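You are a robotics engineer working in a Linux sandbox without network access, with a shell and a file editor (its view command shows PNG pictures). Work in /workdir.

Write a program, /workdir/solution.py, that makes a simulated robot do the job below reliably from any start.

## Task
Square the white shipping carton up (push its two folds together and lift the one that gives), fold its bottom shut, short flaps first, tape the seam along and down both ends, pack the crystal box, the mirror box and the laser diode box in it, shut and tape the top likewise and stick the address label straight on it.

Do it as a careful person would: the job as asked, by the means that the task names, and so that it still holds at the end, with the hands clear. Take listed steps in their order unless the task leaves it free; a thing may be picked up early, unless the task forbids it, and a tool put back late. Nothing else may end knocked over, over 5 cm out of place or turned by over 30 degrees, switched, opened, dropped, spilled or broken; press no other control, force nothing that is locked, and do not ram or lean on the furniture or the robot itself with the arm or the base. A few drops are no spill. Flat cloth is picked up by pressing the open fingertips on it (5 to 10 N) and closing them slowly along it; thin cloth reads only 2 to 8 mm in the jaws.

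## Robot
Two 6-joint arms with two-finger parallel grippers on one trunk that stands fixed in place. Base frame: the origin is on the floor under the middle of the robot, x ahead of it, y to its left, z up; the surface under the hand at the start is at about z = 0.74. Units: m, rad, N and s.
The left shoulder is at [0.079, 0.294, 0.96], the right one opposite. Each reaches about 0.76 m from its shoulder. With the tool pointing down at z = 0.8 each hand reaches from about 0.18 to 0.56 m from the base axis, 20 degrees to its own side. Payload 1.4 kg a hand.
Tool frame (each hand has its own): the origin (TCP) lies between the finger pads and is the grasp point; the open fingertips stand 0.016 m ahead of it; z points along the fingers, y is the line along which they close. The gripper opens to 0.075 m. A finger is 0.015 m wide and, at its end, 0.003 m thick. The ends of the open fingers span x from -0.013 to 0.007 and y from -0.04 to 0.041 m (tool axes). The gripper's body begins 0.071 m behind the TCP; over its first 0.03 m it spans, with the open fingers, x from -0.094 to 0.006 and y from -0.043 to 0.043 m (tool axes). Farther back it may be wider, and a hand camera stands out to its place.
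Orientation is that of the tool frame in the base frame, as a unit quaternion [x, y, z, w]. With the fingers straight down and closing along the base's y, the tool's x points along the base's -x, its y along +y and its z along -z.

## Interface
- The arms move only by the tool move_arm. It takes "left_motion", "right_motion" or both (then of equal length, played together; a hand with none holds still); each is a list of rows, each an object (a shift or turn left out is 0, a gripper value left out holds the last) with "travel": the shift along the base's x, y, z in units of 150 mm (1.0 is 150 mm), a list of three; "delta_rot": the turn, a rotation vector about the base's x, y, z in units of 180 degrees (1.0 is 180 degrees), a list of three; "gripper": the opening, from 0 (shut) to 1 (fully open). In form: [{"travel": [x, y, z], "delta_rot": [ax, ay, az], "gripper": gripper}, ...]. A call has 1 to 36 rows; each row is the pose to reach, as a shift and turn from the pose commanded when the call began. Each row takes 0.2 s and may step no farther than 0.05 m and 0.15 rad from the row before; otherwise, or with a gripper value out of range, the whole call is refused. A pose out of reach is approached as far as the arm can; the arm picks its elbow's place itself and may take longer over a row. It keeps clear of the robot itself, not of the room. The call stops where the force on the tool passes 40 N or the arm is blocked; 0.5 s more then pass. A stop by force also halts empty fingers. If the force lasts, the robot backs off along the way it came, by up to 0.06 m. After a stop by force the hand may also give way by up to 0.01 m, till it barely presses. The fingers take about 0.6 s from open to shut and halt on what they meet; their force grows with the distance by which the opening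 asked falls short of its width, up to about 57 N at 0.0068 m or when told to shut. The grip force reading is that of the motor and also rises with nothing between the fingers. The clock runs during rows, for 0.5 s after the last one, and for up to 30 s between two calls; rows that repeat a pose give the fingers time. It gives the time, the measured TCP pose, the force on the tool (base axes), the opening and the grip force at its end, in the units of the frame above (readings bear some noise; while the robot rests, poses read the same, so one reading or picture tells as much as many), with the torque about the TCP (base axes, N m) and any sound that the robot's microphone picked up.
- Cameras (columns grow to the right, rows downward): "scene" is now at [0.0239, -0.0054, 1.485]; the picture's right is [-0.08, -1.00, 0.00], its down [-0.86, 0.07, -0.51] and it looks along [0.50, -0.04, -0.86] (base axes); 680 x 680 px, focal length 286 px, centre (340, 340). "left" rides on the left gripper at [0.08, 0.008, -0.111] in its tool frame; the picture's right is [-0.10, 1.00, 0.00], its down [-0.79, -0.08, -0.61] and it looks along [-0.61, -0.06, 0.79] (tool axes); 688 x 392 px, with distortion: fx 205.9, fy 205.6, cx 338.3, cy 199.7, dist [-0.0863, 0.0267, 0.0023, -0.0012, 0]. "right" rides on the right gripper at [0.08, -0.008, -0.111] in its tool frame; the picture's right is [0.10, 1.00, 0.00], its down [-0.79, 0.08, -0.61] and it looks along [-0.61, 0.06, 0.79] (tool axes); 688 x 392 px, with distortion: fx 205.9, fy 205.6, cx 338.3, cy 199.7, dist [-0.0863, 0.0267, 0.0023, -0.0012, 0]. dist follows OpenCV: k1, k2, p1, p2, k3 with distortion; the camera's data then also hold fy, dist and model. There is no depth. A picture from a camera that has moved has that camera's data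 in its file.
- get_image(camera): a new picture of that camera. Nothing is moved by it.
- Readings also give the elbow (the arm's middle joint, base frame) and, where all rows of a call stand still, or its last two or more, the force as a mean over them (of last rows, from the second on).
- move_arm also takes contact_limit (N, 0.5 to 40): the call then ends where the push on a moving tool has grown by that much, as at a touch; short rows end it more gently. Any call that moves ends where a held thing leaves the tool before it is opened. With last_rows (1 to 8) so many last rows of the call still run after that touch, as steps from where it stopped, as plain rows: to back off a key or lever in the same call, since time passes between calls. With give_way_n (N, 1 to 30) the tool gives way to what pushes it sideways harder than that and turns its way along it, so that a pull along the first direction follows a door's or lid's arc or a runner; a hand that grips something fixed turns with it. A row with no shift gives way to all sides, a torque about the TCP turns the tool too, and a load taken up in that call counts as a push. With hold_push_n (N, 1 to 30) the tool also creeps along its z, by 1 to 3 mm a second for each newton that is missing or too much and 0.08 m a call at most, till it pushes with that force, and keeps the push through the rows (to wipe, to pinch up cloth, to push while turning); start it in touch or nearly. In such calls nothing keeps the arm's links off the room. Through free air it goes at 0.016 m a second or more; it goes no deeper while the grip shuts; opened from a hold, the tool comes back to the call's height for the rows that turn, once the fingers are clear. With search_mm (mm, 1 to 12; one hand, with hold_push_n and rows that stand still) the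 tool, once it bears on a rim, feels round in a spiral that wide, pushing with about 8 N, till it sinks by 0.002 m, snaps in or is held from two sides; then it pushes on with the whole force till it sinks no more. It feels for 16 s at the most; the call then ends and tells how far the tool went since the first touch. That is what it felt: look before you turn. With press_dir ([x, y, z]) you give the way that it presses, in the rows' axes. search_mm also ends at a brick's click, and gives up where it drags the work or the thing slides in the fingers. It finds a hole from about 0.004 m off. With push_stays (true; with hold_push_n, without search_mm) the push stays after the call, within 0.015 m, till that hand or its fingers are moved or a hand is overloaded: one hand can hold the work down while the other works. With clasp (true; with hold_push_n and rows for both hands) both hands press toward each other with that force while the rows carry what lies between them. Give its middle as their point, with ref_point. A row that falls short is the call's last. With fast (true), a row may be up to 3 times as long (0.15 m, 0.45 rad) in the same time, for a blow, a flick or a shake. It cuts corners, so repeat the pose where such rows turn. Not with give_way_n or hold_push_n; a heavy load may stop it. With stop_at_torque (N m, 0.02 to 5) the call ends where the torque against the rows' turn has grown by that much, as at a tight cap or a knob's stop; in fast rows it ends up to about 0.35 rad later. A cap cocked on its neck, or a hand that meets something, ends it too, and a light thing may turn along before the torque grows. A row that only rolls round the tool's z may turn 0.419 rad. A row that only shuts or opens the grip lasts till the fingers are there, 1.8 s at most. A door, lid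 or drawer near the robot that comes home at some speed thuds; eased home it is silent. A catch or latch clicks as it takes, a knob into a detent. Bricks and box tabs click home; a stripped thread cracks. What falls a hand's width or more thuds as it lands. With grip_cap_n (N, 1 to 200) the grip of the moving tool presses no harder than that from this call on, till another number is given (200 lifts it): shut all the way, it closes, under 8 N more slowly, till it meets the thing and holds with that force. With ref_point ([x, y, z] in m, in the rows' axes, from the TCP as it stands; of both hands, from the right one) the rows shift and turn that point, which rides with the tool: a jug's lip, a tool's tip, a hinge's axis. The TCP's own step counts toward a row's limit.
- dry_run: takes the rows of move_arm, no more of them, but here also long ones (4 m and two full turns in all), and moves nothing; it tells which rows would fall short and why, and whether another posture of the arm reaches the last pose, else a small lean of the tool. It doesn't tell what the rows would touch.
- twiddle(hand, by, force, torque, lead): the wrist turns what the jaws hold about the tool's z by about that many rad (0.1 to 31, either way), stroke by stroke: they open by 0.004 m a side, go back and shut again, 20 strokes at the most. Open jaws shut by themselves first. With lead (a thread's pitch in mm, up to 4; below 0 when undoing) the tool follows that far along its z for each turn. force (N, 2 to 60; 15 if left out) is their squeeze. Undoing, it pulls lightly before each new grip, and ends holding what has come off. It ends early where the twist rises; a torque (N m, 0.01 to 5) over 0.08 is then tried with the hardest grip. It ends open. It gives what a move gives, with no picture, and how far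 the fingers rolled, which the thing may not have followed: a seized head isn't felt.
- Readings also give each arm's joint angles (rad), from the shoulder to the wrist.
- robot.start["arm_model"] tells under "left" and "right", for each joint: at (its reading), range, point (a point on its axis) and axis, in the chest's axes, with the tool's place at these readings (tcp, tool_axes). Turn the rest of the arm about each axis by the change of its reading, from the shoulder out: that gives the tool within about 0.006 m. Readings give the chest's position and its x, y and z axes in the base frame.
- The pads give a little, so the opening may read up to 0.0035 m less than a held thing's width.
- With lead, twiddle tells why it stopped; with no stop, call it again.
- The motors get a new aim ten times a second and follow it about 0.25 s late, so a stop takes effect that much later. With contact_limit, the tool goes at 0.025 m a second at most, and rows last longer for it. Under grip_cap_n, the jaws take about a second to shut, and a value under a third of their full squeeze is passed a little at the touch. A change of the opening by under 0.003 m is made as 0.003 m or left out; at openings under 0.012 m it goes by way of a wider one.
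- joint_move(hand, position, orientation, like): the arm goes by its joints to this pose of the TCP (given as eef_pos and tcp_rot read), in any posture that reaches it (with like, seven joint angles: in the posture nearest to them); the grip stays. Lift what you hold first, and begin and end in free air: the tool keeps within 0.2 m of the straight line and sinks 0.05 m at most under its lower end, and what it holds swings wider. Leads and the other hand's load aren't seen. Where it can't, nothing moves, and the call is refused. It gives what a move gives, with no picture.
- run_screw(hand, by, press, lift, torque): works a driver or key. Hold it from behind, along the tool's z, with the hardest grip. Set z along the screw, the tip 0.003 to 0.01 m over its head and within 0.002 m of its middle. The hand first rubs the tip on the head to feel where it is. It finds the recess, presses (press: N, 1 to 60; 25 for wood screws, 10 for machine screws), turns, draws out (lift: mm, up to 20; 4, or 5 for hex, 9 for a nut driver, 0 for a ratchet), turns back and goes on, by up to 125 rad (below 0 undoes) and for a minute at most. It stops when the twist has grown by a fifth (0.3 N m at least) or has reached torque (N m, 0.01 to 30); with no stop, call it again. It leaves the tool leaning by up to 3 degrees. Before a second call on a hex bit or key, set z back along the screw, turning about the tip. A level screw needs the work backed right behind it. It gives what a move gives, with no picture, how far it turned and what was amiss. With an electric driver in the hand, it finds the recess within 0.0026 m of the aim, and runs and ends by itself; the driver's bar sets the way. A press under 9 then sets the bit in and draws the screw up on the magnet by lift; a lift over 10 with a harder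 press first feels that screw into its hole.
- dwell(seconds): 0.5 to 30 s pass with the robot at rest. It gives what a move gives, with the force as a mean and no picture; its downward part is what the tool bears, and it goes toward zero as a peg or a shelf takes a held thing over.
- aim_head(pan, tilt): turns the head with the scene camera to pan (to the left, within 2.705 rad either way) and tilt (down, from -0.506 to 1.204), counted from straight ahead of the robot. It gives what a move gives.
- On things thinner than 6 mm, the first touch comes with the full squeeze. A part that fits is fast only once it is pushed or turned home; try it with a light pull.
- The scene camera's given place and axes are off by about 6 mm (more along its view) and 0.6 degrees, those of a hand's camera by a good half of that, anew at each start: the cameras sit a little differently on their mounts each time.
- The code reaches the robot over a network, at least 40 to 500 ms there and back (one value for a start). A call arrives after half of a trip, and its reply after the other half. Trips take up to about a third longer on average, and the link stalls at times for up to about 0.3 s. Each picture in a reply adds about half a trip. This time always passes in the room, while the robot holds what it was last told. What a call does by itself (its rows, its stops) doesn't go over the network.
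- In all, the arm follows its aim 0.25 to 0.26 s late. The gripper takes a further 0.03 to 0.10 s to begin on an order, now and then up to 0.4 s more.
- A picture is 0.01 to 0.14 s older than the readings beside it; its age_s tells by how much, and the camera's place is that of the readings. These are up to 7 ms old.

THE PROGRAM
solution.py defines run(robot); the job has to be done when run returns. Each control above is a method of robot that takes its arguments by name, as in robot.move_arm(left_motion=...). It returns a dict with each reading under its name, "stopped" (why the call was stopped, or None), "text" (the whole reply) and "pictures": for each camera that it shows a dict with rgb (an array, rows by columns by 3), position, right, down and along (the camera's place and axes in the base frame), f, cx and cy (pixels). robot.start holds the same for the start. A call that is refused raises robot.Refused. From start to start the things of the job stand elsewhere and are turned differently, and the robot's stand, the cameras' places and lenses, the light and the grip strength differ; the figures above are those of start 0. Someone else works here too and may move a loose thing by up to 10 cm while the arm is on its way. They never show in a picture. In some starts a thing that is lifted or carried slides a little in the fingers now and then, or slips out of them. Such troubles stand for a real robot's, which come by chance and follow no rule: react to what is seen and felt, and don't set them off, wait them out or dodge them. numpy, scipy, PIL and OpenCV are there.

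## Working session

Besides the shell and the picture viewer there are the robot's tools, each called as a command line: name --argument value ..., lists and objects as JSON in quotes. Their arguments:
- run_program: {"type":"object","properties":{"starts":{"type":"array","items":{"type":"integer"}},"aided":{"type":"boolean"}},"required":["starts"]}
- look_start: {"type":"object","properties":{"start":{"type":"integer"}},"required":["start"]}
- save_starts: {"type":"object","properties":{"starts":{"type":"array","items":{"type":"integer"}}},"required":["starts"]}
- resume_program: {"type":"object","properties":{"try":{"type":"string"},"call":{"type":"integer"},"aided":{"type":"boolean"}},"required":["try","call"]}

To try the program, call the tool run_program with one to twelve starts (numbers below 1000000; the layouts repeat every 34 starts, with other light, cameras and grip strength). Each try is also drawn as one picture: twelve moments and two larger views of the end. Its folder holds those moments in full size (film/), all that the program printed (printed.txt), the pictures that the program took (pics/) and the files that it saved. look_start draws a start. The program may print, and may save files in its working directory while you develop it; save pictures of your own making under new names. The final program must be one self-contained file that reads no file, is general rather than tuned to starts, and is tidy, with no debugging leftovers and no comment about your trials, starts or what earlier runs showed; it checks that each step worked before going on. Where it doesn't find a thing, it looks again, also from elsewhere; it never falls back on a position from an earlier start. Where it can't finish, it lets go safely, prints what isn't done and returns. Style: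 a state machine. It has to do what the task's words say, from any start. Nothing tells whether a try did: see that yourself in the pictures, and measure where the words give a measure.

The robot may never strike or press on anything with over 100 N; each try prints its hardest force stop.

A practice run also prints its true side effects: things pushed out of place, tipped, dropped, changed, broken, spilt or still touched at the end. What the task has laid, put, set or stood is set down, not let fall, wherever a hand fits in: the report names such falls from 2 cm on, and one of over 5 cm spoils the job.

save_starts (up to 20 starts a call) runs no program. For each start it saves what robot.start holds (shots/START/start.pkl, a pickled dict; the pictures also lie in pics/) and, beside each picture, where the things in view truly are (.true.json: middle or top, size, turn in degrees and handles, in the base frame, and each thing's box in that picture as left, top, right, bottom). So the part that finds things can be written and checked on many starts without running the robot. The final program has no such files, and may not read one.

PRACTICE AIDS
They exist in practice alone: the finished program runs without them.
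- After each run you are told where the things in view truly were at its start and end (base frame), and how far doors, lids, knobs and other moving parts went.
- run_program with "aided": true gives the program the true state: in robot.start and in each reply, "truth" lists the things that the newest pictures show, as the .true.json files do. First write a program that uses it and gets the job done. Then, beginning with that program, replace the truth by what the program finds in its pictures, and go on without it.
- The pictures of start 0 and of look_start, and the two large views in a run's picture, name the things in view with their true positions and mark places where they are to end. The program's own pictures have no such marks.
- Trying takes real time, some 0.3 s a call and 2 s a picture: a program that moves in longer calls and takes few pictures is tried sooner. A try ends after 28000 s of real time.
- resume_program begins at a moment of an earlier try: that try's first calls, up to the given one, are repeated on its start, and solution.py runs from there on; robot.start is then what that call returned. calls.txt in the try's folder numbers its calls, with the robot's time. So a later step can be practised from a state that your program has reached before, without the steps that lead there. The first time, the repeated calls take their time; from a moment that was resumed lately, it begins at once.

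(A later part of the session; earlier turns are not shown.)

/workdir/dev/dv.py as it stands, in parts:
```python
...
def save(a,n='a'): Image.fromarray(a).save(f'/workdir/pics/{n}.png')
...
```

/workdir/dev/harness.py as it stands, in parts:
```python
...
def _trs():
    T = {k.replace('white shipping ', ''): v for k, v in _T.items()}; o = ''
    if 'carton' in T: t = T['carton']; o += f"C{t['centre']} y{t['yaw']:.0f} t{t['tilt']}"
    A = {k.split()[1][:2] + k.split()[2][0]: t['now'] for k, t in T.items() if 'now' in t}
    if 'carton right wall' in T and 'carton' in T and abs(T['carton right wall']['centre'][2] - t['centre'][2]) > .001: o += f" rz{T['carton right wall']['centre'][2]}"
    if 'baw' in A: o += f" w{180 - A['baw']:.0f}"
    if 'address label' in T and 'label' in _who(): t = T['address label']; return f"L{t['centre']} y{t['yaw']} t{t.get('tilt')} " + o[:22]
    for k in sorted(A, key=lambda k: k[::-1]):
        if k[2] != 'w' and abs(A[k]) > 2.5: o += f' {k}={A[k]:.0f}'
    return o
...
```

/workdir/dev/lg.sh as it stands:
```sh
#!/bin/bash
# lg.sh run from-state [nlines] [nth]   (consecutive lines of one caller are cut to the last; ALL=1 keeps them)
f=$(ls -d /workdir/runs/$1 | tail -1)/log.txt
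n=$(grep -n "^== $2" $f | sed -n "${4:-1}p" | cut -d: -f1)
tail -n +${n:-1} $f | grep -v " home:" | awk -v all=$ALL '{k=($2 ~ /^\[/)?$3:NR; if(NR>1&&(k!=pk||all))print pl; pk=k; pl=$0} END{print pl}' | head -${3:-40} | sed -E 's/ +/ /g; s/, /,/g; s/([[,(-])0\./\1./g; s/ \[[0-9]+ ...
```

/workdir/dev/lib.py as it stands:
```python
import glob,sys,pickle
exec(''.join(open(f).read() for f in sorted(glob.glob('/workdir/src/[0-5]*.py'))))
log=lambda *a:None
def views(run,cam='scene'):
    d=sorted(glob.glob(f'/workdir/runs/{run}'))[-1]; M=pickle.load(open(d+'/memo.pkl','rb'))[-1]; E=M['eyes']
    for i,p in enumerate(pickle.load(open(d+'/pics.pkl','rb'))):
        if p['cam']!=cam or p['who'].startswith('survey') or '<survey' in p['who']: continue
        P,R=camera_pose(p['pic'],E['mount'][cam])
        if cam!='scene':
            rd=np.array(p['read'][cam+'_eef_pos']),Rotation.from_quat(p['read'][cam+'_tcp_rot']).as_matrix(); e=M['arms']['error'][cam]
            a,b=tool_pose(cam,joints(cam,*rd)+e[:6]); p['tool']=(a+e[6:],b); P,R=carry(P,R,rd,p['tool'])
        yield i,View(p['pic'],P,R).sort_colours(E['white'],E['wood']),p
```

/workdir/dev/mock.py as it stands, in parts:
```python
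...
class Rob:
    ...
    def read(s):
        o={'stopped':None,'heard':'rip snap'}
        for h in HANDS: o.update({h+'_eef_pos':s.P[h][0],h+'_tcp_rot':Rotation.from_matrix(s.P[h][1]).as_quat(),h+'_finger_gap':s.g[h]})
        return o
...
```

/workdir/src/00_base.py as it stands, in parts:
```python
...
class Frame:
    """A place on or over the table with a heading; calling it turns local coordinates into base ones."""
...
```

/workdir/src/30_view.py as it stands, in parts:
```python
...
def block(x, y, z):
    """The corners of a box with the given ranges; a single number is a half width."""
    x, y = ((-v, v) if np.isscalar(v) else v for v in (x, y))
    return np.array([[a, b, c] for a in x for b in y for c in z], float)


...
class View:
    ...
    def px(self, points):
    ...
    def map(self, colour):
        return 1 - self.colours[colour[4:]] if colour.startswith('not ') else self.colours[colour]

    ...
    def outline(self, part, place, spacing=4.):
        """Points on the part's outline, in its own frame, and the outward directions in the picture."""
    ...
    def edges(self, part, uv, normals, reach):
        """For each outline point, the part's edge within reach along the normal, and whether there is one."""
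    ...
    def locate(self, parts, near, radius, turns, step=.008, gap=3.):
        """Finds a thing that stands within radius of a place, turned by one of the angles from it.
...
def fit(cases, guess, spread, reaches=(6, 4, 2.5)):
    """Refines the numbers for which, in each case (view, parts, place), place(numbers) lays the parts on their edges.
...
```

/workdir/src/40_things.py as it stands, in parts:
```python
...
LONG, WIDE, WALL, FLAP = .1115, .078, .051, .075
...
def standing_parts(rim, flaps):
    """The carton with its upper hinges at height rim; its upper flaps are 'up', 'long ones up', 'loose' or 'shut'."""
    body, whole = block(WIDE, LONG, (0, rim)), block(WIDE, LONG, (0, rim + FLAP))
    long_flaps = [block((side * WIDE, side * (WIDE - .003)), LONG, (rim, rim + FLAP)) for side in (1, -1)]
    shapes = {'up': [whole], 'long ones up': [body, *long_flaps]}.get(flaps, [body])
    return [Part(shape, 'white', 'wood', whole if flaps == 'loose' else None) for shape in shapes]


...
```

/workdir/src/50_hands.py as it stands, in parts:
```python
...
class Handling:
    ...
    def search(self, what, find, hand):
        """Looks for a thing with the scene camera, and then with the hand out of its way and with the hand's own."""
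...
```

```bash
cd /workdir; dev/lg.sh 093_start0 stick_label 30; dev/lg.sh 093_start0 return_gun 22 | cut -c1-110
```

```text
== stick_label top call 643 t 1174 | C[.511,-.14,.792] y-95 t90 w90 bab=90 leb=90 rib=90 frb=90 bat=90 let=90 rit=90 frt=90
 ? find_carton 0.103 shut False ('(.435,-.132,-4.5)',90.0) T(.587,-.147,-5.0)
 ? find_label (.587,.143,.9) T(.587,-.147,-5.0)
 646 :1496 l e[0,1,1] F[2,-1,-1] g40 m17 | L[.585,.142,.815] y-89.0 C[.511,-.14,.792]
 647 :1497 l e[-1,-1,1] F[2,0,-1] g40 m12 | L[.585,.142,.815] y-89.0 C[.511,-.14,.792]
 650 :1498 l e[0,0,-1] F[1,0,0] g40 m16 | L[.585,.142,.815] y-89.0 C[.511,-.14,.792]
 651 :1499 l e[2,0,3] F[1,0,-1] g0 m16 | L[.586,.142,.822] y-89.0 C[.511,-.14,.792]
 652 :1500 l e[1,-1,-2] F[-4,1,2] g0 m16 | L[.534,.142,.833] y-89.0 t20 C[.511,-.14,.792]
 653 :1501 l e[0,-2,-5] F[-4,1,2] g0 m17 | L[.525,.141,.934] y-89.0 t33 C[.511,-.14,.792]
 ? find_carton 0.103 shut False ('(.435,-.132,-4.6)',90.0) T(.587,-.147,-5.0)
 656 :1518 l e[1,0,2] F[0,0,0] g0 r e[-2,-1,0] F[0,0,0] g40 m15 | L[.462,-.146,.938] y177.0 t41 C[.511,-.14,.792]
 657 :1519 l e[0,-1,4] F[0,0,-1] g0 | L[.461,-.141,.863] y176.0 t18 C[.511,-.14,.792]
 658 :1520 r e[0,-1,2] F[0,1,-1] g40 | L[.461,-.141,.863] y176.0 t18 C[.511,-.14,.792]
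 659 :1521 r e[-2,-8,0] F[1,2,-9] g40 | L[.461,-.14,.863] y176.0 t27 C[.511,-.14,.792]
 660 :1522 l e[0,-1,2] F[0,0,0] g14 | L[.461,-.138,.86] y176.0 t17 C[.511,-.14,.792]
 661 :1523 l e[-1,-2,-4] F[0,1,1] g14 | L[.462,-.136,.845] y176.0 C[.511,-.14,.792]
 663 :1525 r e[-2,-2,-3] F[0,0,1] g40 | L[.462,-.136,.845] y176.0 C[.511,-.14,.792]
 664 :1527 r e[-1,1,0] F[0,0,0] g16 | L[.462,-.136,.845] y176.0 C[.511,-.14,.792]
 665 :1528 r e[-1,0,-3] F[0,0,1] g16 | L[.451,-.238,.845] y175.0 C[.511,-.14,.792]
 666 :1527 r e[-1,0,2] F[0,0,-1] g52 | L[.451,-.238,.845] y175.0 C[.511,-.14,.792]
 667 :1528 r e[-1,0,-6] F[0,-1,2] g52 | L[.441,-.34,.845] y173.0 C[.511,-.14,.792]
 668 :1529 r e[0,0,-1] F[0,0,0] g52 m13 | L[.441,-.34,.845] y173.0 C[.511,-.14,.792]
== check_label top call 669 t 1237 | C[.511,-.14,.792] y-95 t90 w90 bab=90 leb=90 rib=90 frb=90 bat=90 let=90 rit=90 frt=90
 ? find_carton 0.103 shut False ('(.422,-.281,-8.2)',90.0) T(.587,-.147,-5.0)
 askew 0.8828939550637553
END C[.511,-.14,.792] y-95 t90 w90 bab=90 leb=90 rib=90 frb=90 bat=90 let=90 rit=90 frt=90 {'left': [-.8,1.5,-.9,5.2,3.6,1.3,20.8,-3.2,-.7],'right': [-.1,-1.7,1.1,-2.7,.7
== return_gun top call 612 t 1128 | C[.511,-.14,.792] y-95 t90 w90 bab=90 leb=90 rib=90 frb=90 bat=90 let=90 r
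 ? find_gun (.376,-.452,247.6) T(.587,-.147,-5.0)
 ? find_gun (.377,-.452,247.6) T(.587,-.147,-5.0)
 615 :819 r e[-2,-1,2] F[0,0,-1] g75 | C[.511,-.14,.792] y-95 t90 w90 bab=90 leb=90 rib=90 frb=90 bat=90 let=9
 616 :820 r e[1,-1,2] F[0,0,-1] g75 | C[.511,-.14,.792] y-95 t90 w90 bab=90 leb=90 rib=90 frb=90 bat=90 let=90
 ? refine (.376,-.459,247.7) T(.587,-.147,-5.0)
 618 :825 r e[1,0,2] F[0,0,-1] g52 | C[.511,-.14,.792] y-95 t90 w90 bab=90 leb=90 rib=90 frb=90 bat=90 let=90 
 619 :826 r e[1,0,2] F[0,0,-1] g22 | C[.511,-.14,.792] y-95 t90 w90 bab=90 leb=90 rib=90 frb=90 bat=90 let=90 
 620 :1043 r e[0,0,0] F[0,0,0] g0 H[-60,12,69] gf44 stopped in row 4 (right hand): the held thing left the too
!! return_gun Failed('the arm was stopped (stopped in row 4 (right hand): the held thing left the tool; the co
 621 :847 r e[0,1,0] F[0,0,0] g0 H[-61,12,69] gf44 | C[.511,-.14,.792] y-95 t90 w90 bab=90 leb=90 rib=90 frb=9
 622 :850 r e[0,0,0] F[0,0,0] g12 | C[.511,-.14,.792] y-95 t90 w90 bab=90 leb=90 rib=90 frb=90 bat=90 let=90 r
 623 :852 r e[-1,-1,-4] F[0,0,2] g12 m19 | C[.511,-.14,.792] y-95 t90 w90 bab=90 leb=90 rib=90 frb=90 bat=90 l
 625 :847 l e[0,0,0] F[0,0,0] g60 m14 | C[.511,-.14,.792] y-95 t90 w90 bab=90 leb=90 rib=90 frb=90 bat=90 let=
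 626 :850 l e[0,0,0] F[0,0,0] g72 m14 | C[.511,-.14,.792] y-95 t90 w90 bab=90 leb=90 rib=90 frb=90 bat=90 let=
 627 :852 l e[-4,-1,-6] a16 F[0,0,2] g72 m-11 | C[.511,-.14,.792] y-95 t90 w90 bab=90 leb=90 rib=90 frb=90 bat
== return_gun top call 628 t 1152 | C[.511,-.14,.792] y-95 t90 w90 bab=90 leb=90 rib=90 frb=90 bat=90 let=90 r
 ? find_gun (.383,-.461,243.6) T(.587,-.147,-5.0)
 ? find_gun (.383,-.461,243.6) T(.587,-.147,-5.0)
 631 :819 r e[-2,0,2] F[0,0,-1] g75 | C[.511,-.14,.792] y-95 t90 w90 bab=90 leb=90 rib=90 frb=90 bat=90 let=90
 632 :820 r e[1,1,1] F[0,0,-1] g75 | C[.511,-.14,.792] y-95 t90 w90 bab=90 leb=90 rib=90 frb=90 bat=90 let=90 
 ? refine (.382,-.469,243.6) T(.587,-.147,-5.0)
```

```bash
cd /workdir; ALL=1 dev/lg.sh 093_start7 square_up 16; ALL=1 dev/lg.sh 093_start4 square_up 5;  ALL=1 dev/lg.sh 093_start4 square_up 12 2; ALL=1 dev/lg.sh 093_start0 square_up 12
```

```text
== square_up bottom call 62 t 105 | C[.411,-.086,.742] y-89 rz0.744 w2
 ? find_flat (.412,-.160,1.1) T(.411,-.086,1.0)
 64 :1127 l e[-2,2,-1] F[0,-1,0] g0 r e[-1,0,1] F[0,0,0] g75 | C[.411,-.086,.742] y-89 rz0.744 w2
 65 :1128 l e[1,3,2] F[0,-1,-1] g0 r e[2,0,3] F[0,0,-2] g75 | C[.411,-.086,.742] y-89 rz0.744 w2
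 66 :1129 l e[0,1,2] F[0,-1,-1] g0 r e[4,-16,3] F[0,3,-1] g75 | C[.411,-.086,.742] y-89 rz0.744 w2
 67 :1131 l e[2,-24,17] a7 F[0,0,0] g0 r e[-10,39,-2] a10 F[0,0,2] g75 | C[.409,-.074,.742] y-90 rz0.744 w2
 68 :1131 l e[-2,-68,58] a22 F[0,0,1] g0 r e[-24,111,22] a30 F[0,0,0] g75 | C[.409,-.074,.742] y-90 rz0.744 w2
 69 :1131 l e[3,-33,26] a10 F[0,0,0] g0 r e[-11,49,1] a13 F[0,-1,2] g75 | C[.409,-.074,.742] y-90 rz0.744 w2
 70 :1133 l e[2,-5,5] F[0,1,-1] g0 r e[-2,0,-3] F[0,0,1] g75 | C[.409,-.074,.742] y-90 rz0.744 w2
 71 :1137 l e[2,-5,4] F[0,1,0] g0 r e[0,-1,-2] F[0,0,1] g75 m18 | C[.409,-.074,.742] y-90 rz0.744 w2
 72 :1138 r e[1,-2,0] F[0,0,0] g75 | C[.409,-.073,.742] y-90 rz0.744 w2
 73 :1145 r e[-10,-13,-23] a6 F[0,0,1] g75 | C[.409,-.073,.742] y-90 rz0.744 w2
 74 :1140 l e[-2,0,-4] F[0,1,1] g0 | C[.409,-.073,.742] y-90 rz0.744 w2
 75 :1150 r e[-8,0,-19] F[0,0,0] g75 | C[.409,-.073,.742] y-90 rz0.744 w2
 77 :1152 r e[1,0,-2] F[0,0,1] g75 | C[.409,-.073,.742] y-90 rz0.744 w2
 78 :1153 r e[2,0,-2] F[0,0,1] g75 | C[.409,-.073,.742] y-90 rz0.744 w2
== square_up bottom call 76 t 121 | C[.42,-.081,.742] y-91 rz0.744 w2
 ? find_flat (.419,-.154,-.3) T(.420,-.081,-1.0)
 78 :1127 l e[-1,0,1] F[0,0,0] g0 r e[1,-1,1] F[0,0,-1] g74 | C[.42,-.081,.742] y-91 rz0.744 w2
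 79 :1128 l e[5,-3,43] F[1,-8,-14] g0 r e[1,-1,1] F[0,0,-1] g74 | C[.42,-.081,.742] y-91 rz0.744 w2
 80 :1129 l e[12,6,44] F[0,-12,-15] g0 r e[2,-8,1] F[0,1,0] g74 | C[.422,-.073,.742] y-91 rz0.744 w2
== square_up bottom call 106 t 166 | C[.417,-.084,.742] y-91 rz0.744 w2
 ? find_flat (.416,-.158,-.5) T(.417,-.084,-1.0)
 108 :1127 l e[-1,1,0] F[0,0,0] g0 r e[-1,1,1] F[0,0,0] g75 | C[.417,-.084,.742] y-91 rz0.744 w2
 109 :1128 l e[4,-5,42] F[1,-7,-13] g0 r e[1,0,2] F[0,0,-1] g75 | C[.417,-.084,.742] y-91 rz0.744 w2
 110 :1129 l e[13,6,43] F[0,-12,-15] g0 r e[3,-15,1] F[0,2,0] g75 | C[.417,-.084,.742] y-91 rz0.744 w2
 111 :1131 l e[16,-23,43] a9 F[-1,-7,-7] g0 r e[-6,39,0] a10 F[0,0,2] g75 | C[.415,-.06,.742] y-91 rz0.744 w2
 112 :1131 l e[-7,-71,61] a22 F[0,0,0] g0 r e[-19,111,21] a30 F[0,0,1] g75 | C[.415,-.06,.742] y-91 rz0.744 w2
 113 :1131 l e[-1,-44,35] a13 F[0,3,-1] g0 r e[-7,49,1] a12 F[0,-1,2] g75 | C[.415,-.06,.742] y-91 rz0.744 w2
 114 :1133 l e[0,-35,27] a11 F[1,8,-1] g0 r e[-1,0,-3] F[0,0,2] g75 | C[.415,-.06,.742] y-91 rz0.744 w2
 115 :1137 l e[0,-37,25] a11 F[1,9,0] g0 r e[0,-1,-1] F[0,0,0] g75 m19 | C[.415,-.06,.742] y-91 rz0.744 w2
 116 :1138 r e[1,-2,-1] F[0,1,0] g75 | C[.415,-.06,.742] y-91 rz0.744 w2
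 117 :1145 r e[-10,-13,-24] a6 F[0,0,1] g75 | C[.415,-.06,.742] y-91 rz0.744 w2
== square_up bottom call 76 t 108 | C[.418,-.085,.742] y-91 rz0.744 w2
 ? find_flat (.417,-.159,-1.0) T(.418,-.085,-1.0)
 78 :1127 l e[-1,2,3] F[0,-1,-1] g0 r e[-1,-2,-1] F[0,0,1] g75 | C[.418,-.085,.742] y-91 rz0.744 w2
 79 :1128 l e[1,1,1] F[0,-1,-1] g0 r e[2,1,3] F[0,0,-2] g75 | C[.418,-.085,.742] y-91 rz0.744 w2
 80 :1129 l e[0,5,1] F[0,-2,-2] g0 r e[4,-15,3] F[0,2,-2] g75 | C[.418,-.084,.742] y-91 rz0.744 w2
 81 :1131 l e[1,0,3] F[0,-7,-1] g0 r e[1,2,0] F[0,6,0] g75 | C[.417,-.082,.75] y-92 t4 rz0.767 w2
 82 :1131 l e[2,-3,4] F[0,-18,0] g0 r e[3,12,11] a6 F[1,17,-6] g75 | C[.419,-.081,.742] y-91 t1 rz0.764 w17
 83 :1131 l e[1,0,3] F[0,-8,-1] g0 r e[2,5,0] F[0,7,0] g75 | C[.419,-.082,.742] y-92 rz0.767 w19
 84 :1133 l e[1,8,1] F[0,-3,-2] g0 r e[1,-25,-2] a5 F[0,4,1] g75 | C[.418,-.08,.752] y-92 t5 rz0.792 w19
 85 :1137 l e[1,7,0] F[0,-3,-2] g0 r e[1,-9,2] F[0,2,-2] g75 m18 | C[.419,-.081,.743] y-92 t1 rz0.818 w87
 86 :1138 r e[0,-8,-1] F[0,2,-1] g75 | C[.422,-.081,.743] y-90 t1 rz0.819 w89
 87 :1145 r e[1,-1,2] F[0,1,-10] g75 | C[.422,-.081,.743] y-90 t1 rz0.819 w89
```

```bash
cd /workdir; for d in runs/091_* runs/093_*; do echo "$d $(grep -A4 '^== square_up' $d/log.txt | grep 'square_up:' | sed -n '2,3p' | sed -E 's/.*square_up:[0-9]+//; s/\|.*//; s/ a[0-9]+//g; s/ g[0-9]+ m-?[0-9]+//g' | tr '\n' '/') $(grep '^END' $d/log.txt | sed -E "s/.*'left': //; s/, 'right.*//; s/ //g")"; done; dev/lg.sh 093_start9 fold_long_flaps 4;  dev/lg.sh 093_start18 square_up 5
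```

```text
runs/091_start0  l e[2,1,2] F[0,-1,-1] r e[2,0,3] F[0,0,-2]   / l e[0,2,2] F[0,-1,-1] r e[4,-17,3] F[0,2,-1]   / [-0.8,1.3,-0.9,5.4,3.6,1.1,21.1,-4.0,-1.5]
runs/091_start1  l e[0,2,2] F[0,-1,-1] r e[0,0,4] F[0,0,-2]   / l e[0,5,2] F[0,-2,-2] r e[2,-14,1] F[0,2,0]   / [0.6,1.6,0.7,-3.5,1.2,3.7,-11.4,-7.2,12.3]
runs/091_start11  l e[-1,1,1] F[0,-1,-1] r e[4,2,8] F[0,0,-4]   / l e[0,4,2] F[0,-2,-2] r e[3,-12,3] F[0,2,-1]   / [0.9,1.8,-1.3,2.8,-1.5,2.0,6.5,-0.8,2.4]
runs/091_start4  [0.1,1.3,-0.1,-0.3,-1.1,3.5,1.6,0.8,5.5]
runs/091_start7  l e[1,2,1] F[0,-1,-1] r e[1,0,3] F[0,0,-2]   / l e[-2,2,1] F[0,-1,-1] r e[5,-14,3] F[0,2,-1]   / [0.8,2.1,-1.6,0.9,-1.1,-1.1,-1.0,-0.7,2.0]
runs/091_start9  l e[2,0,2] F[0,-1,-1] r e[1,0,3] F[0,0,-2]   / l e[0,5,1] F[0,-2,-2] r e[3,-8,1] F[0,1,0]   / [0.3,1.0,-0.7,1.7,1.5,-1.4,3.0,-5.7,-2.7]
runs/093_start0  l e[1,1,1] F[0,-1,-1] r e[2,1,3] F[0,0,-2]   / l e[0,5,1] F[0,-2,-2] r e[4,-15,3] F[0,2,-2]   / [-0.8,1.5,-0.9,5.2,3.6,1.3,20.8,-3.2,-0.7]
runs/093_start11  l e[-1,1,1] F[0,-1,-1] r e[0,0,3] F[0,0,-2]   / l e[0,2,0] F[0,-1,-1] r e[3,-13,3] F[0,2,-1]   / [0.9,1.9,-1.2,2.7,-1.5,2.3,7.3,-0.3,2.8]
runs/093_start18  l e[8,-2,35] F[1,-8,-12] r e[2,-1,3] F[0,0,-1]   / l e[0,0,0] F[0,0,0] r e[0,0,0] F[0,0,0]  stopped in row 7 (left hand): the force on the tool passed its limit at 40 N (the readings are from after the stop); the commanded pose is now the measured one / [0.6,1.4,-2.0,-4.5,-0.4,-0.1,-28.8,-0.1,1.0]
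runs/093_start4  l e[5,-3,43] F[1,-8,-14] r e[1,-1,1] F[0,0,-1]   / l e[12,6,44] F[0,-12,-15] r e[2,-8,1] F[0,1,0]   / [0.2,1.3,-0.1,-0.4,-1.1,3.6,1.5,0.6,5.8]
runs/093_start7  l e[1,3,2] F[0,-1,-1] r e[2,0,3] F[0,0,-2]   / l e[0,1,2] F[0,-1,-1] r e[4,-16,3] F[0,3,-1]   / [0.9,2.3,-2.1,1.1,-1.0,-1.1,-3.2,0.4,0.7]
runs/093_start9  l e[3,-1,1] F[0,0,0] r e[2,0,3] F[0,0,-2]   / l e[1,-1,1] F[0,0,0] r e[4,-15,3] F[0,2,-2]   / [0.4,1.0,-1.1,1.9,1.5,-1.5,1.1,-4.5,-3.7]
== fold_long_flaps bottom call 123 t 229 | C[.326,-.087,.866] y-89 t90 w88 leb=48 rib=47
 ? find_carton 0.175 long ones up False None T(.402,-.086,1.0)
 125 :805 r e[-3,1,-2] F[1,0,1] g0 m16 | C[.326,-.087,.866] y-89 t90 w88 leb=48 rib=47
 ? find_carton 0.175 long ones up False None T(.402,-.086,1.0)
== square_up bottom call 104 t 165 | C[.409,-.097,.742] y-88 w2
 ? find_flat (.412,-.171,2.6) T(.409,-.097,2.0)
 106 :1127 l e[-1,1,0] F[0,0,0] g0 r e[-3,-1,2] F[0,0,-1] g75 | C[.409,-.097,.742] y-88 w2
 107 :1128 l e[8,-2,35] F[1,-8,-12] g0 r e[2,-1,3] F[0,0,-1] g75 | C[.409,-.097,.742] y-88 w2
 108 :1129 l e[0,0,0] F[0,0,0] g0 r e[0,0,0] F[0,0,0] g75 stopped in row 7 (left hand): the force on the tool passed its limit at 40 N (the readings are from after the st
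```

```bash
cd /workdir; sed -i 's/ bab=90 leb=90 rib=90 frb=90//' runs/093*/log.txt; sed -i "s/        if k\[2\] != 'w' and abs(A\[k\]) > 2.5:/        if k[2] != 'w' and abs(A[k]) > 2.5 and not (_J[0].end == 'top' and k[2] == 'b' and abs(A[k] - 90) < 2):/" dev/harness.py; dev/lg.sh 093_start11 'fold_short_flaps top' 12; dev/lg.sh 093_start11 stick_label 30 | cut -c1-120| grep -v "ease\|:8[0-9][0-9] "; dev/lg.sh 093_start11 make_room 9; for s in 0 9 11; do dev/lg.sh 093_start$s check_standing 11 | grep "?\|:12[01]" | tail -n +2| cut -c1-140 | sed -n '1p;6p;7p'; done
```

```text
== fold_short_flaps top call 434 t 802 | C[.311,-.066,.792] y89 t90 w89
 ? find_carton 0.103 up False ('(.388,-.066,-1.2)',90.0) T(.235,-.065,179.0)
 436 :1106 l e[2,2,1] F[0,-1,-1] g50 r e[0,-3,0] F[0,1,-1] g50 | C[.311,-.066,.792] y89 t90 w89
 437 :1107 l e[0,0,1] F[0,0,0] g50 r e[2,-1,1] F[0,0,0] g50 | C[.311,-.066,.792] y89 t90 w89
 438 :1108 l e[4,-2,6] F[0,-6,-1] g50 r e[-2,6,4] F[0,5,-1] g50 m13 | C[.332,-.137,.792] y89 t90 w89
 439 :1109 l e[2,-1,-2] F[-1,1,2] g50 r e[-3,1,-3] F[0,0,1] g50 m2 | C[.332,-.137,.792] y89 t90 w89
 ? find_carton 0.103 up False ('(.410,-.134,-1.0)',90.0) T(.256,-.136,179.0)
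 442 :1106 l e[1,1,2] F[0,-1,-1] g50 r e[-1,-2,0] F[0,1,-1] g50 m3 | C[.332,-.137,.792] y89 t90 w89
 443 :1107 l e[-1,3,-2] F[0,-1,0] g50 r e[2,-2,1] F[0,1,-1] g50 m13 | C[.332,-.137,.792] y89 t90 w89
 444 :1108 l e[0,-3,4] F[0,-5,-1] g50 r e[-1,5,3] F[0,5,-1] g50 m13 | C[.332,-.138,.792] y89 t90 w89
 445 :1109 l e[-1,0,-3] F[0,1,1] g50 r e[-2,-1,-4] F[0,0,1] g50 m2 | C[.332,-.138,.792] y89 t90 w89
 ? find_carton 0.103 up False ('(.410,-.135,-1.2)',90.0) T(.256,-.137,179.0)
== stick_label top call 704 t 1335 | C[.517,-.145,.792] y-96 t90 w89 bat=90 let=90 rit=90 frt=90
 ? find_carton 0.103 shut False ('(.440,-.136,-5.4)',90.0) T(.593,-.153,-6.0)
 ? find_label (.652,.146,330.3) T(.593,-.153,-6.0)
 707 :1496 l e[2,4,3] F[1,-1,-1] g40 | L[.652,.147,.815] y-120.0 C[.517,-.145,.792
 708 :1497 l e[0,2,0] F[1,-1,-1] g40 | L[.652,.147,.815] y-120.0 C[.517,-.145,.792
 711 :1498 l e[0,1,0] F[1,-1,-1] g40 | L[.652,.147,.815] y-120.0 C[.517,-.145,.792
 712 :1499 l e[1,0,1] F[1,-1,-1] g0 | L[.653,.146,.822] y-120.0 C[.517,-.145,.792
 713 :1500 l e[1,0,-4] F[-3,2,2] g0 | L[.606,.168,.834] y-120.0 t20 C[.517,-.145,.792
 714 :1501 l e[0,0,-8] F[-2,1,2] g0 | L[.599,.171,.935] y-120.0 t32 C[.517,-.145,.792
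 ? find_carton 0.103 shut False ('(.441,-.137,-5.6)',90.0) T(.593,-.153,-6.0)
 717 :1518 l e[2,1,1] F[0,0,0] g0 r e[-2,-1,1] F[0,1,-1] g40 m18 | L[.467,-.151,.938] y175.0 t41 C[.517,-.145,.792
 718 :1519 l e[0,1,3] F[0,-1,0] g0 | L[.466,-.144,.863] y174.0 t17 C[.517,-.145,.792
 719 :1520 r e[-1,1,0] F[0,0,0] g40 | L[.466,-.144,.863] y174.0 t18 C[.517,-.145,.792
 720 :1521 r e[-3,-7,-1] F[0,1,-8] g40 | L[.466,-.143,.862] y174.0 t25 C[.517,-.145,.792
 721 :1522 l e[0,0,1] F[0,0,0] g14 | L[.466,-.142,.859] y175.0 t16 C[.517,-.145,.792
 722 :1523 l e[0,-1,-5] F[0,1,1] g14 | L[.466,-.139,.845] y175.0 C[.517,-.145,.792
 724 :1525 r e[-1,-2,-4] F[0,0,1] g40 | L[.466,-.139,.845] y175.0 C[.517,-.145,.792
 725 :1527 r e[-2,-2,1] F[0,1,-1] g16 | L[.466,-.139,.845] y175.0 C[.517,-.145,.792
 726 :1528 r e[-1,-1,-4] F[0,0,1] g16 | L[.454,-.237,.845] y173.0 C[.517,-.145,.792
 727 :1527 r e[-3,0,2] F[0,0,-1] g52 | L[.454,-.237,.845] y173.0 C[.517,-.145,.792
 728 :1528 r e[-3,-2,-3] F[0,0,1] g52 | L[.434,-.337,.845] y169.0 C[.517,-.145,.792
 729 :1529 r e[-3,1,0] F[0,0,0] g52 m16 | L[.434,-.337,.845] y169.0 C[.517,-.145,.792
== check_label top call 730 t 1397 | C[.517,-.145,.792] y-96 t90 w89 bat=90 let=90 rit=90 frt=90
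 ? find_carton 0.103 shut False ('(.419,-.277,-10.4)',90.0) T(.593,-.153,-6.0)
== stick_label top call 732 t 1397 | C[.517,-.145,.792] y-96 t90 w89 bat=90 let=90 rit=90 frt=90
 ? find_carton 0.103 shut False ('(.409,-.330,-11.8)',90.0) T(.593,-.153,-6.0)
 ? find_label None T(.593,-.153,-6.0)
 ? find_label None T(.593,-.153,-6.0)
 ? find_label None T(.559,-.363,-11.0)
== make_room bottom call 32 t 45 | C[.451,-.097,.742] y-61 w2
 ? find_box laser diode box (.400,.084,76.2) T(.451,-.097,29.0)
 35 :819 l e[-3,-1,0] F[0,0,0] g75 m9 | C[.451,-.097,.742] y-61 w2
 36 :820 l e[0,-2,2] F[0,0,-1] g75 m9 | C[.451,-.097,.742] y-61 w2
 ? refine (.400,.084,75.9) T(.451,-.097,29.0)
 38 :825 l e[1,-3,14] F[1,-1,-6] g75 m9 | C[.451,-.097,.742] y-61 w2
 39 :826 l e[1,-2,1] F[0,0,0] g0 m9 | C[.451,-.097,.742] y-61 w2
!! make_room Failed('the laser diode box is not in the fingers')
 40 :847 r e[0,0,1] F[0,0,0] g75 m12 | C[.451,-.097,.742] y-61 w2
 ? find_carton 0.175 up True ('(.418,-.080,-1.4)',85.4) T(.416,-.074,-1.0)
 112 :1213 l e[0,5,1] F[0,-1,-1] g3 r e[-3,2,1] F[0,0,-1] g3 | C[.334,-.086,.867] y-89 t88 rz0.869 w90 bab=8 frb=-8
 113 :1214 l e[0,2,0] F[0,0,0] g40 r e[-2,2,1] F[0,0,0] g40 | C[.329,-.086,.866] y-88 t90 w90
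 ? find_carton 0.175 up True ('(.403,-.085,2.6)',78.5) T(.406,-.075,.0)
 98 :1213 l e[-2,2,2] F[0,-1,-1] g3 r e[-2,1,7] F[1,0,-2] g3 | C[.332,-.089,.867] y-90 t90 rz0.866 w90 bab=10 frb=-10
 99 :1214 l e[1,-2,1] F[0,0,0] g40 r e[-1,1,3] F[0,0,-1] g40 | C[.325,-.09,.866] y-89 t90 w89
 ? find_carton 0.175 up True ('(.411,-.079,1.6)',82.8) T(.412,-.073,-1.0)
 141 :1213 l e[15,0,33] a6 F[1,-3,-8] g0 r e[3,2,8] F[0,0,-2] g3 | C[.341,-.092,.866] y-90 t90 w92 bab=12
 142 :1214 l e[17,-7,38] a8 F[1,-3,-9] g40 r e[2,3,4] F[0,0,-1] g40 | C[.334,-.097,.866] y-90 t87 rz0.87 w91
```

```bash
cd /workdir; dev/lg.sh 093_start11 true_up 10; dev/lg.sh 093_start11 make_room 3 2; ls runs/093_start11/pics | sed -n '1,400p' | grep png | tr '\n' ' ' | cut -c1-700; cat > /tmp/t.py <<'E'
exec(open('dev/lib.py').read())
from PIL import Image
out=[]
for i,v,p in views('093_start9'):
    if 'fold_long' in p['who']:
        out=[v.rgb[120:440,220:540],np.dstack([v.map('white'),v.map('wood'),v.map('wood')*0])[120:440,220:540]*255]; break
for i,v,p in views('093_start11','left'):
    print(i,p['who']); out.append(v.rgb[0:320,150:550]); break
Image.fromarray(np.hstack(out).astype(np.uint8)).save('/tmp/v.png')
E
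python3 /tmp/t.py
```

```text
== true_up bottom call 136 t 234 | C[.336,-.072,.866] y-91 t90 w85
 ? find_carton 0.175 up True ('(.411,-.079,1.6)',82.8) T(.412,-.073,-1.0)
 138 :1210 l e[-2,4,1] F[0,-1,-1] g40 r e[-2,-5,-2] F[0,1,0] g40 | C[.336,-.072,.866] y-91 t90 w85
 139 :1211 l e[9,-6,27] a5 F[1,-2,-7] g40 r e[1,1,5] F[0,0,-2] g40 | C[.34,-.078,.866] y-91 t90 w88 frb=6
 140 :1212 l e[17,-8,33] a7 F[1,-2,-8] g0 r e[6,2,8] F[0,0,-2] g3 | C[.341,-.079,.866] y-90 t90 w86 bab=12
 141 :1213 l e[15,0,33] a6 F[1,-3,-8] g0 r e[3,2,8] F[0,0,-2] g3 | C[.341,-.092,.866] y-90 t90 w92 bab=12
 142 :1214 l e[17,-7,38] a8 F[1,-3,-9] g40 r e[2,3,4] F[0,0,-1] g40 | C[.334,-.097,.866] y-90 t87 rz0.87 w91
 143 :1215 l e[0,1,0] F[0,0,0] g40 r e[1,0,-4] F[-1,0,1] g40 | C[.34,-.097,.866] y-90 t90 w91
== fold_short_flaps bottom call 144 t 254 | C[.34,-.097,.866] y-90 t90 w91
 ? find_carton 0.175 up True ('(.415,-.096,1.8)',88.1) T(.417,-.097,.0)
== make_room bottom call 47 t 71 | C[.451,-.097,.742] y-61 w2
 ? find_box laser diode box (.348,.077,77.0) T(.451,-.097,29.0)
 50 :819 l e[-2,1,-2] F[0,0,1] g75 | C[.451,-.097,.742] y-61 w2
000_left.png 000_right.png 000_scene.png 003_scene.png 004_scene.png 005_scene.png 006_scene.png 007_scene.png 008_scene.png 009_scene.png 011_left.png 014_left.png 016_left.png 019_left.png 021_left.png 025_right.png 028_right.png 030_right.png 033_right.png 035_right.png 038_scene.png 039_scene.png 040_scene.png 043_left.png 058_scene.png 059_scene.png 062_left.png 074_scene.png 075_scene.png 076_scene.png 077_scene.png 080_right.png 092_scene.png 093_scene.png 109_scene.png 125_scene.png 126_scene.png 147_scene.png 148_scene.png 149_scene.png 160_scene.png 161_scene.png 162_scene.png 171_scene.png 195_scene.png 249_scene.png 256_scene.png 259_right.png 262_scene.png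 265_scene.png 266_righ
20 take:821<take_box:1004
```

View /tmp/v.png

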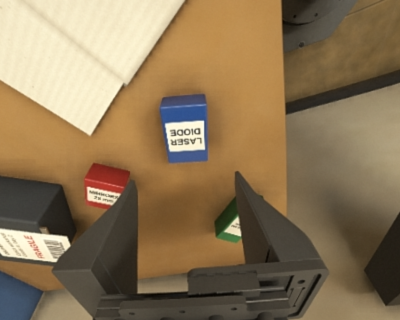

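```bash
cd /workdir; cat > /tmp/t.py <<'E'
exec(open('dev/lib.py').read())
from PIL import Image
V=[(i,v,p) for i,v,p in views('093_start9') if 'find_carton' in p['who']]
i,v,p=V[-1]
f=Frame(.402,-.086,1)
img=v.rgb.copy()
for part in standing_parts(.175,'long ones up'):
    pts,n=v.outline(part,f); uv=v.px(f(pts)); m,ok=v.edges(part,uv,n,4)
    for q,o in zip(uv,ok): img[int(round(q[1])),int(round(q[0]))]=(0,255,0) if o else (255,0,0)
    print(ok.sum(),len(ok))
out=[img,np.dstack([v.map('white'),v.map('wood'),v.map('wood')*0])*255]
Image.fromarray(np.hstack([o[170:400,250:480] for o in out]).astype(np.uint8)).resize((920,460),0).save('/tmp/v.png')
E
python3 /tmp/t.py
```

```text
62 90
22 61
24 65
```

View /tmp/v.png

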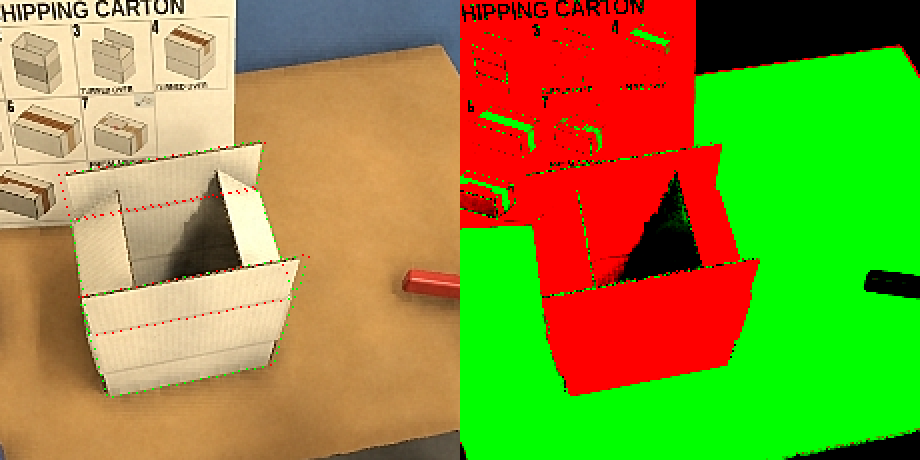

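```bash
cd /workdir; cat > /tmp/t.py <<'E'
exec(open('dev/lib.py').read())
V=[(i,v,p) for i,v,p in views('093_start9') if 'find_carton' in p['who']]
for i,v,p in V[:6]:
    for fl in ('up','long ones up'):
        parts=standing_parts(.175,fl)
        s,sh=v.locate(parts,Frame(.403,-.087,1),.12,range(-30,31,6),.008,3.)
        print(i,fl,np.round(s.pose,3),round(sh,2),[np.round(x,3) for x in fit([(v,parts,lambda q:Frame(*q))],[.402,-.086,1],[.03,.03,15],(8,6,4,2.5))])
E
python3 /tmp/t.py
```

```text
30 up [ 0.407 -0.075  0.217] 0.39 [array([ 0.407, -0.075,  0.191]), np.float64(0.381)]
30 long ones up [ 0.406 -0.073 -0.679] 0.25 [array([ 0.406, -0.073, -0.255]), np.float64(0.257)]
31 up [ 0.407 -0.073  0.348] 0.41 [array([ 0.407, -0.076,  0.108]), np.float64(0.39)]
31 long ones up [ 0.406 -0.073 -0.31 ] 0.26 [array([ 0.405, -0.072,  0.538]), np.float64(0.239)]
32 up [ 0.402 -0.086  1.034] 0.49 [array([ 0.402, -0.086,  1.015]), np.float64(0.476)]
32 long ones up [ 0.398 -0.085  1.547] 0.31 [array([ 0.4  , -0.084,  2.295]), np.float64(0.284)]
33 up [ 0.403 -0.083  1.249] 0.31 [array([ 0.403, -0.083,  1.264]), np.float64(0.305)]
33 long ones up [ 0.401 -0.086  2.278] 0.28 [array([ 0.401, -0.085, -0.584]), np.float64(0.261)]
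34 up [ 0.403 -0.083  1.319] 0.32 [array([ 0.403, -0.083,  1.279]), np.float64(0.324)]
34 long ones up [ 0.401 -0.085 -0.563] 0.28 [array([ 0.403, -0.085,  0.788]), np.float64(0.269)]
36 up [ 0.403 -0.083  1.263] 0.32 [array([ 0.403, -0.083,  1.252]), np.float64(0.324)]
36 long ones up [ 0.403 -0.085  0.772] 0.28 [array([ 0.403, -0.085,  0.641]), np.float64(0.278)]
```

```bash
cd /workdir; cat > /tmp/t.py <<'E'
exec(open('dev/lib.py').read())
import re
def parts2(rim,flaps,d):
    body, whole = block(WIDE, LONG, (0, rim)), block(WIDE, LONG, (0, rim + FLAP))
    return body
res={}
for run in ('093_start0','093_start9','093_start11'):
  L=[l for l in open(f'runs/{run}/log.txt') if '? find_carton' in l and 'None' not in l]
  V=[(i,v,p) for i,v,p in views(run) if p['who'].startswith('search') and 'find_carton' in p['who'] and 'search' in p['who']]
  for l,(i,v,p) in zip(L,V):
    m=re.search(r"find_carton ([\d.]+) (.*) (True|False) \('\((.*?)\)'",l); rim,fl=float(m[1]),m[2]; pose=np.array(eval(m[4]))
    parts=standing_parts(rim,fl)
    q,sh=fit([(v,parts,lambda q:Frame(*q))],pose,[.03,.03,15],(4,2.5)); f=Frame(*q)
    res.setdefault((rim,fl),[]).append(round(sh,2))
    for part in parts:
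        pts,n=v.outline(part,f); uv=v.px(f(pts)); mk,ok=v.edges(part,uv,n,4); off=((mk-uv)*n).sum(1)
        for P,o,k in zip(pts,off,ok):
            lab=('x+' if P[0]>.07 else 'x-' if P[0]<-.07 else '')+('y+' if P[1]>.11 else 'y-' if P[1]<-.11 else '')+('top' if P[2]>rim+.074 else 'rim' if abs(P[2]-rim)<1e-4 else 'bot' if P[2]<1e-4 else 'fl' if P[2]>rim else '')
            res.setdefault((rim,fl,lab),[]).append(o if k else np.nan)
for k,v in sorted(res.items(),key=str):
    if len(k)==2: print(k,np.min(v),np.median(v),len(v))
    elif k[1] in('up','shut') and len(v)>40 and np.isfinite(v).mean()>.2: print('   ',k[2],len(v),'found %.2f off %.1f sd %.1f'%(np.isfinite(v).mean(),np.nanmedian(v),np.nanstd(v)),k[:2])
E
python3 /tmp/t.py
```

```text
(0.103, 'long ones up') 0.3 0.33499999999999996 2
(0.103, 'loose') 0.78 0.915 6
(0.103, 'shut') 0.17 0.865 20
    x+bot 73 found 0.42 off -0.1 sd 1.3 (0.103, 'shut')
    x+rim 307 found 0.90 off -0.5 sd 0.4 (0.103, 'shut')
    x+y+ 47 found 0.66 off -0.2 sd 1.1 (0.103, 'shut')
    x-bot 301 found 0.95 off -0.2 sd 0.3 (0.103, 'shut')
    x-rim 74 found 0.66 off -0.1 sd 1.3 (0.103, 'shut')
    x-y+ 49 found 1.00 off -0.3 sd 0.5 (0.103, 'shut')
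    x-y- 84 found 0.87 off -0.1 sd 0.5 (0.103, 'shut')
    y+bot 94 found 0.48 off -0.2 sd 0.9 (0.103, 'shut')
    y+rim 126 found 0.66 off -0.1 sd 0.5 (0.103, 'shut')
    y-rim 223 found 0.66 off -0.1 sd 0.7 (0.103, 'shut')
(0.103, 'up') 0.0 0.57 24
    x+top 513 found 0.89 off -2.0 sd 0.2 (0.103, 'up')
    x-bot 465 found 0.92 off -0.1 sd 0.2 (0.103, 'up')
    x-y+ 80 found 0.94 off -0.2 sd 0.3 (0.103, 'up')
    x-y+fl 54 found 0.94 off -2.0 sd 0.4 (0.103, 'up')
    x-y- 105 found 0.93 off 0.1 sd 0.3 (0.103, 'up')
    x-y-fl 96 found 0.86 off -1.5 sd 0.8 (0.103, 'up')
    y+bot 65 found 0.83 off -0.8 sd 1.1 (0.103, 'up')
    y+top 217 found 0.95 off -0.3 sd 1.0 (0.103, 'up')
    y-top 297 found 0.81 off -0.5 sd 0.8 (0.103, 'up')
(0.175, 'long ones up') 0.28 0.33 2
(0.175, 'loose') 0.74 0.8049999999999999 6
(0.175, 'shut') 0.16 0.81 14
    x+bot 70 found 0.41 off 0.1 sd 0.7 (0.175, 'shut')
    x+rim 212 found 0.97 off -0.0 sd 0.3 (0.175, 'shut')
    x-bot 185 found 1.00 off 0.0 sd 0.2 (0.175, 'shut')
    x-rim 80 found 0.64 off 0.0 sd 0.9 (0.175, 'shut')
    x-y+ 93 found 1.00 off -0.5 sd 0.9 (0.175, 'shut')
    x-y- 90 found 1.00 off -0.5 sd 0.8 (0.175, 'shut')
    y+rim 145 found 0.69 off 0.1 sd 0.6 (0.175, 'shut')
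    y-rim 172 found 0.76 off 0.1 sd 0.7 (0.175, 'shut')
(0.175, 'up') 0.22 0.48 9
    x+top 218 found 0.55 off -1.6 sd 1.2 (0.175, 'up')
    x-bot 173 found 0.98 off -0.0 sd 0.8 (0.175, 'up')
    x-y+ 80 found 0.94 off 0.3 sd 1.3 (0.175, 'up')
    x-y- 82 found 0.83 off -1.9 sd 1.0 (0.175, 'up')
    y+top 120 found 0.87 off -0.6 sd 1.5 (0.175, 'up')
    y-top 120 found 0.72 off -0.1 sd 1.4 (0.175, 'up')
```

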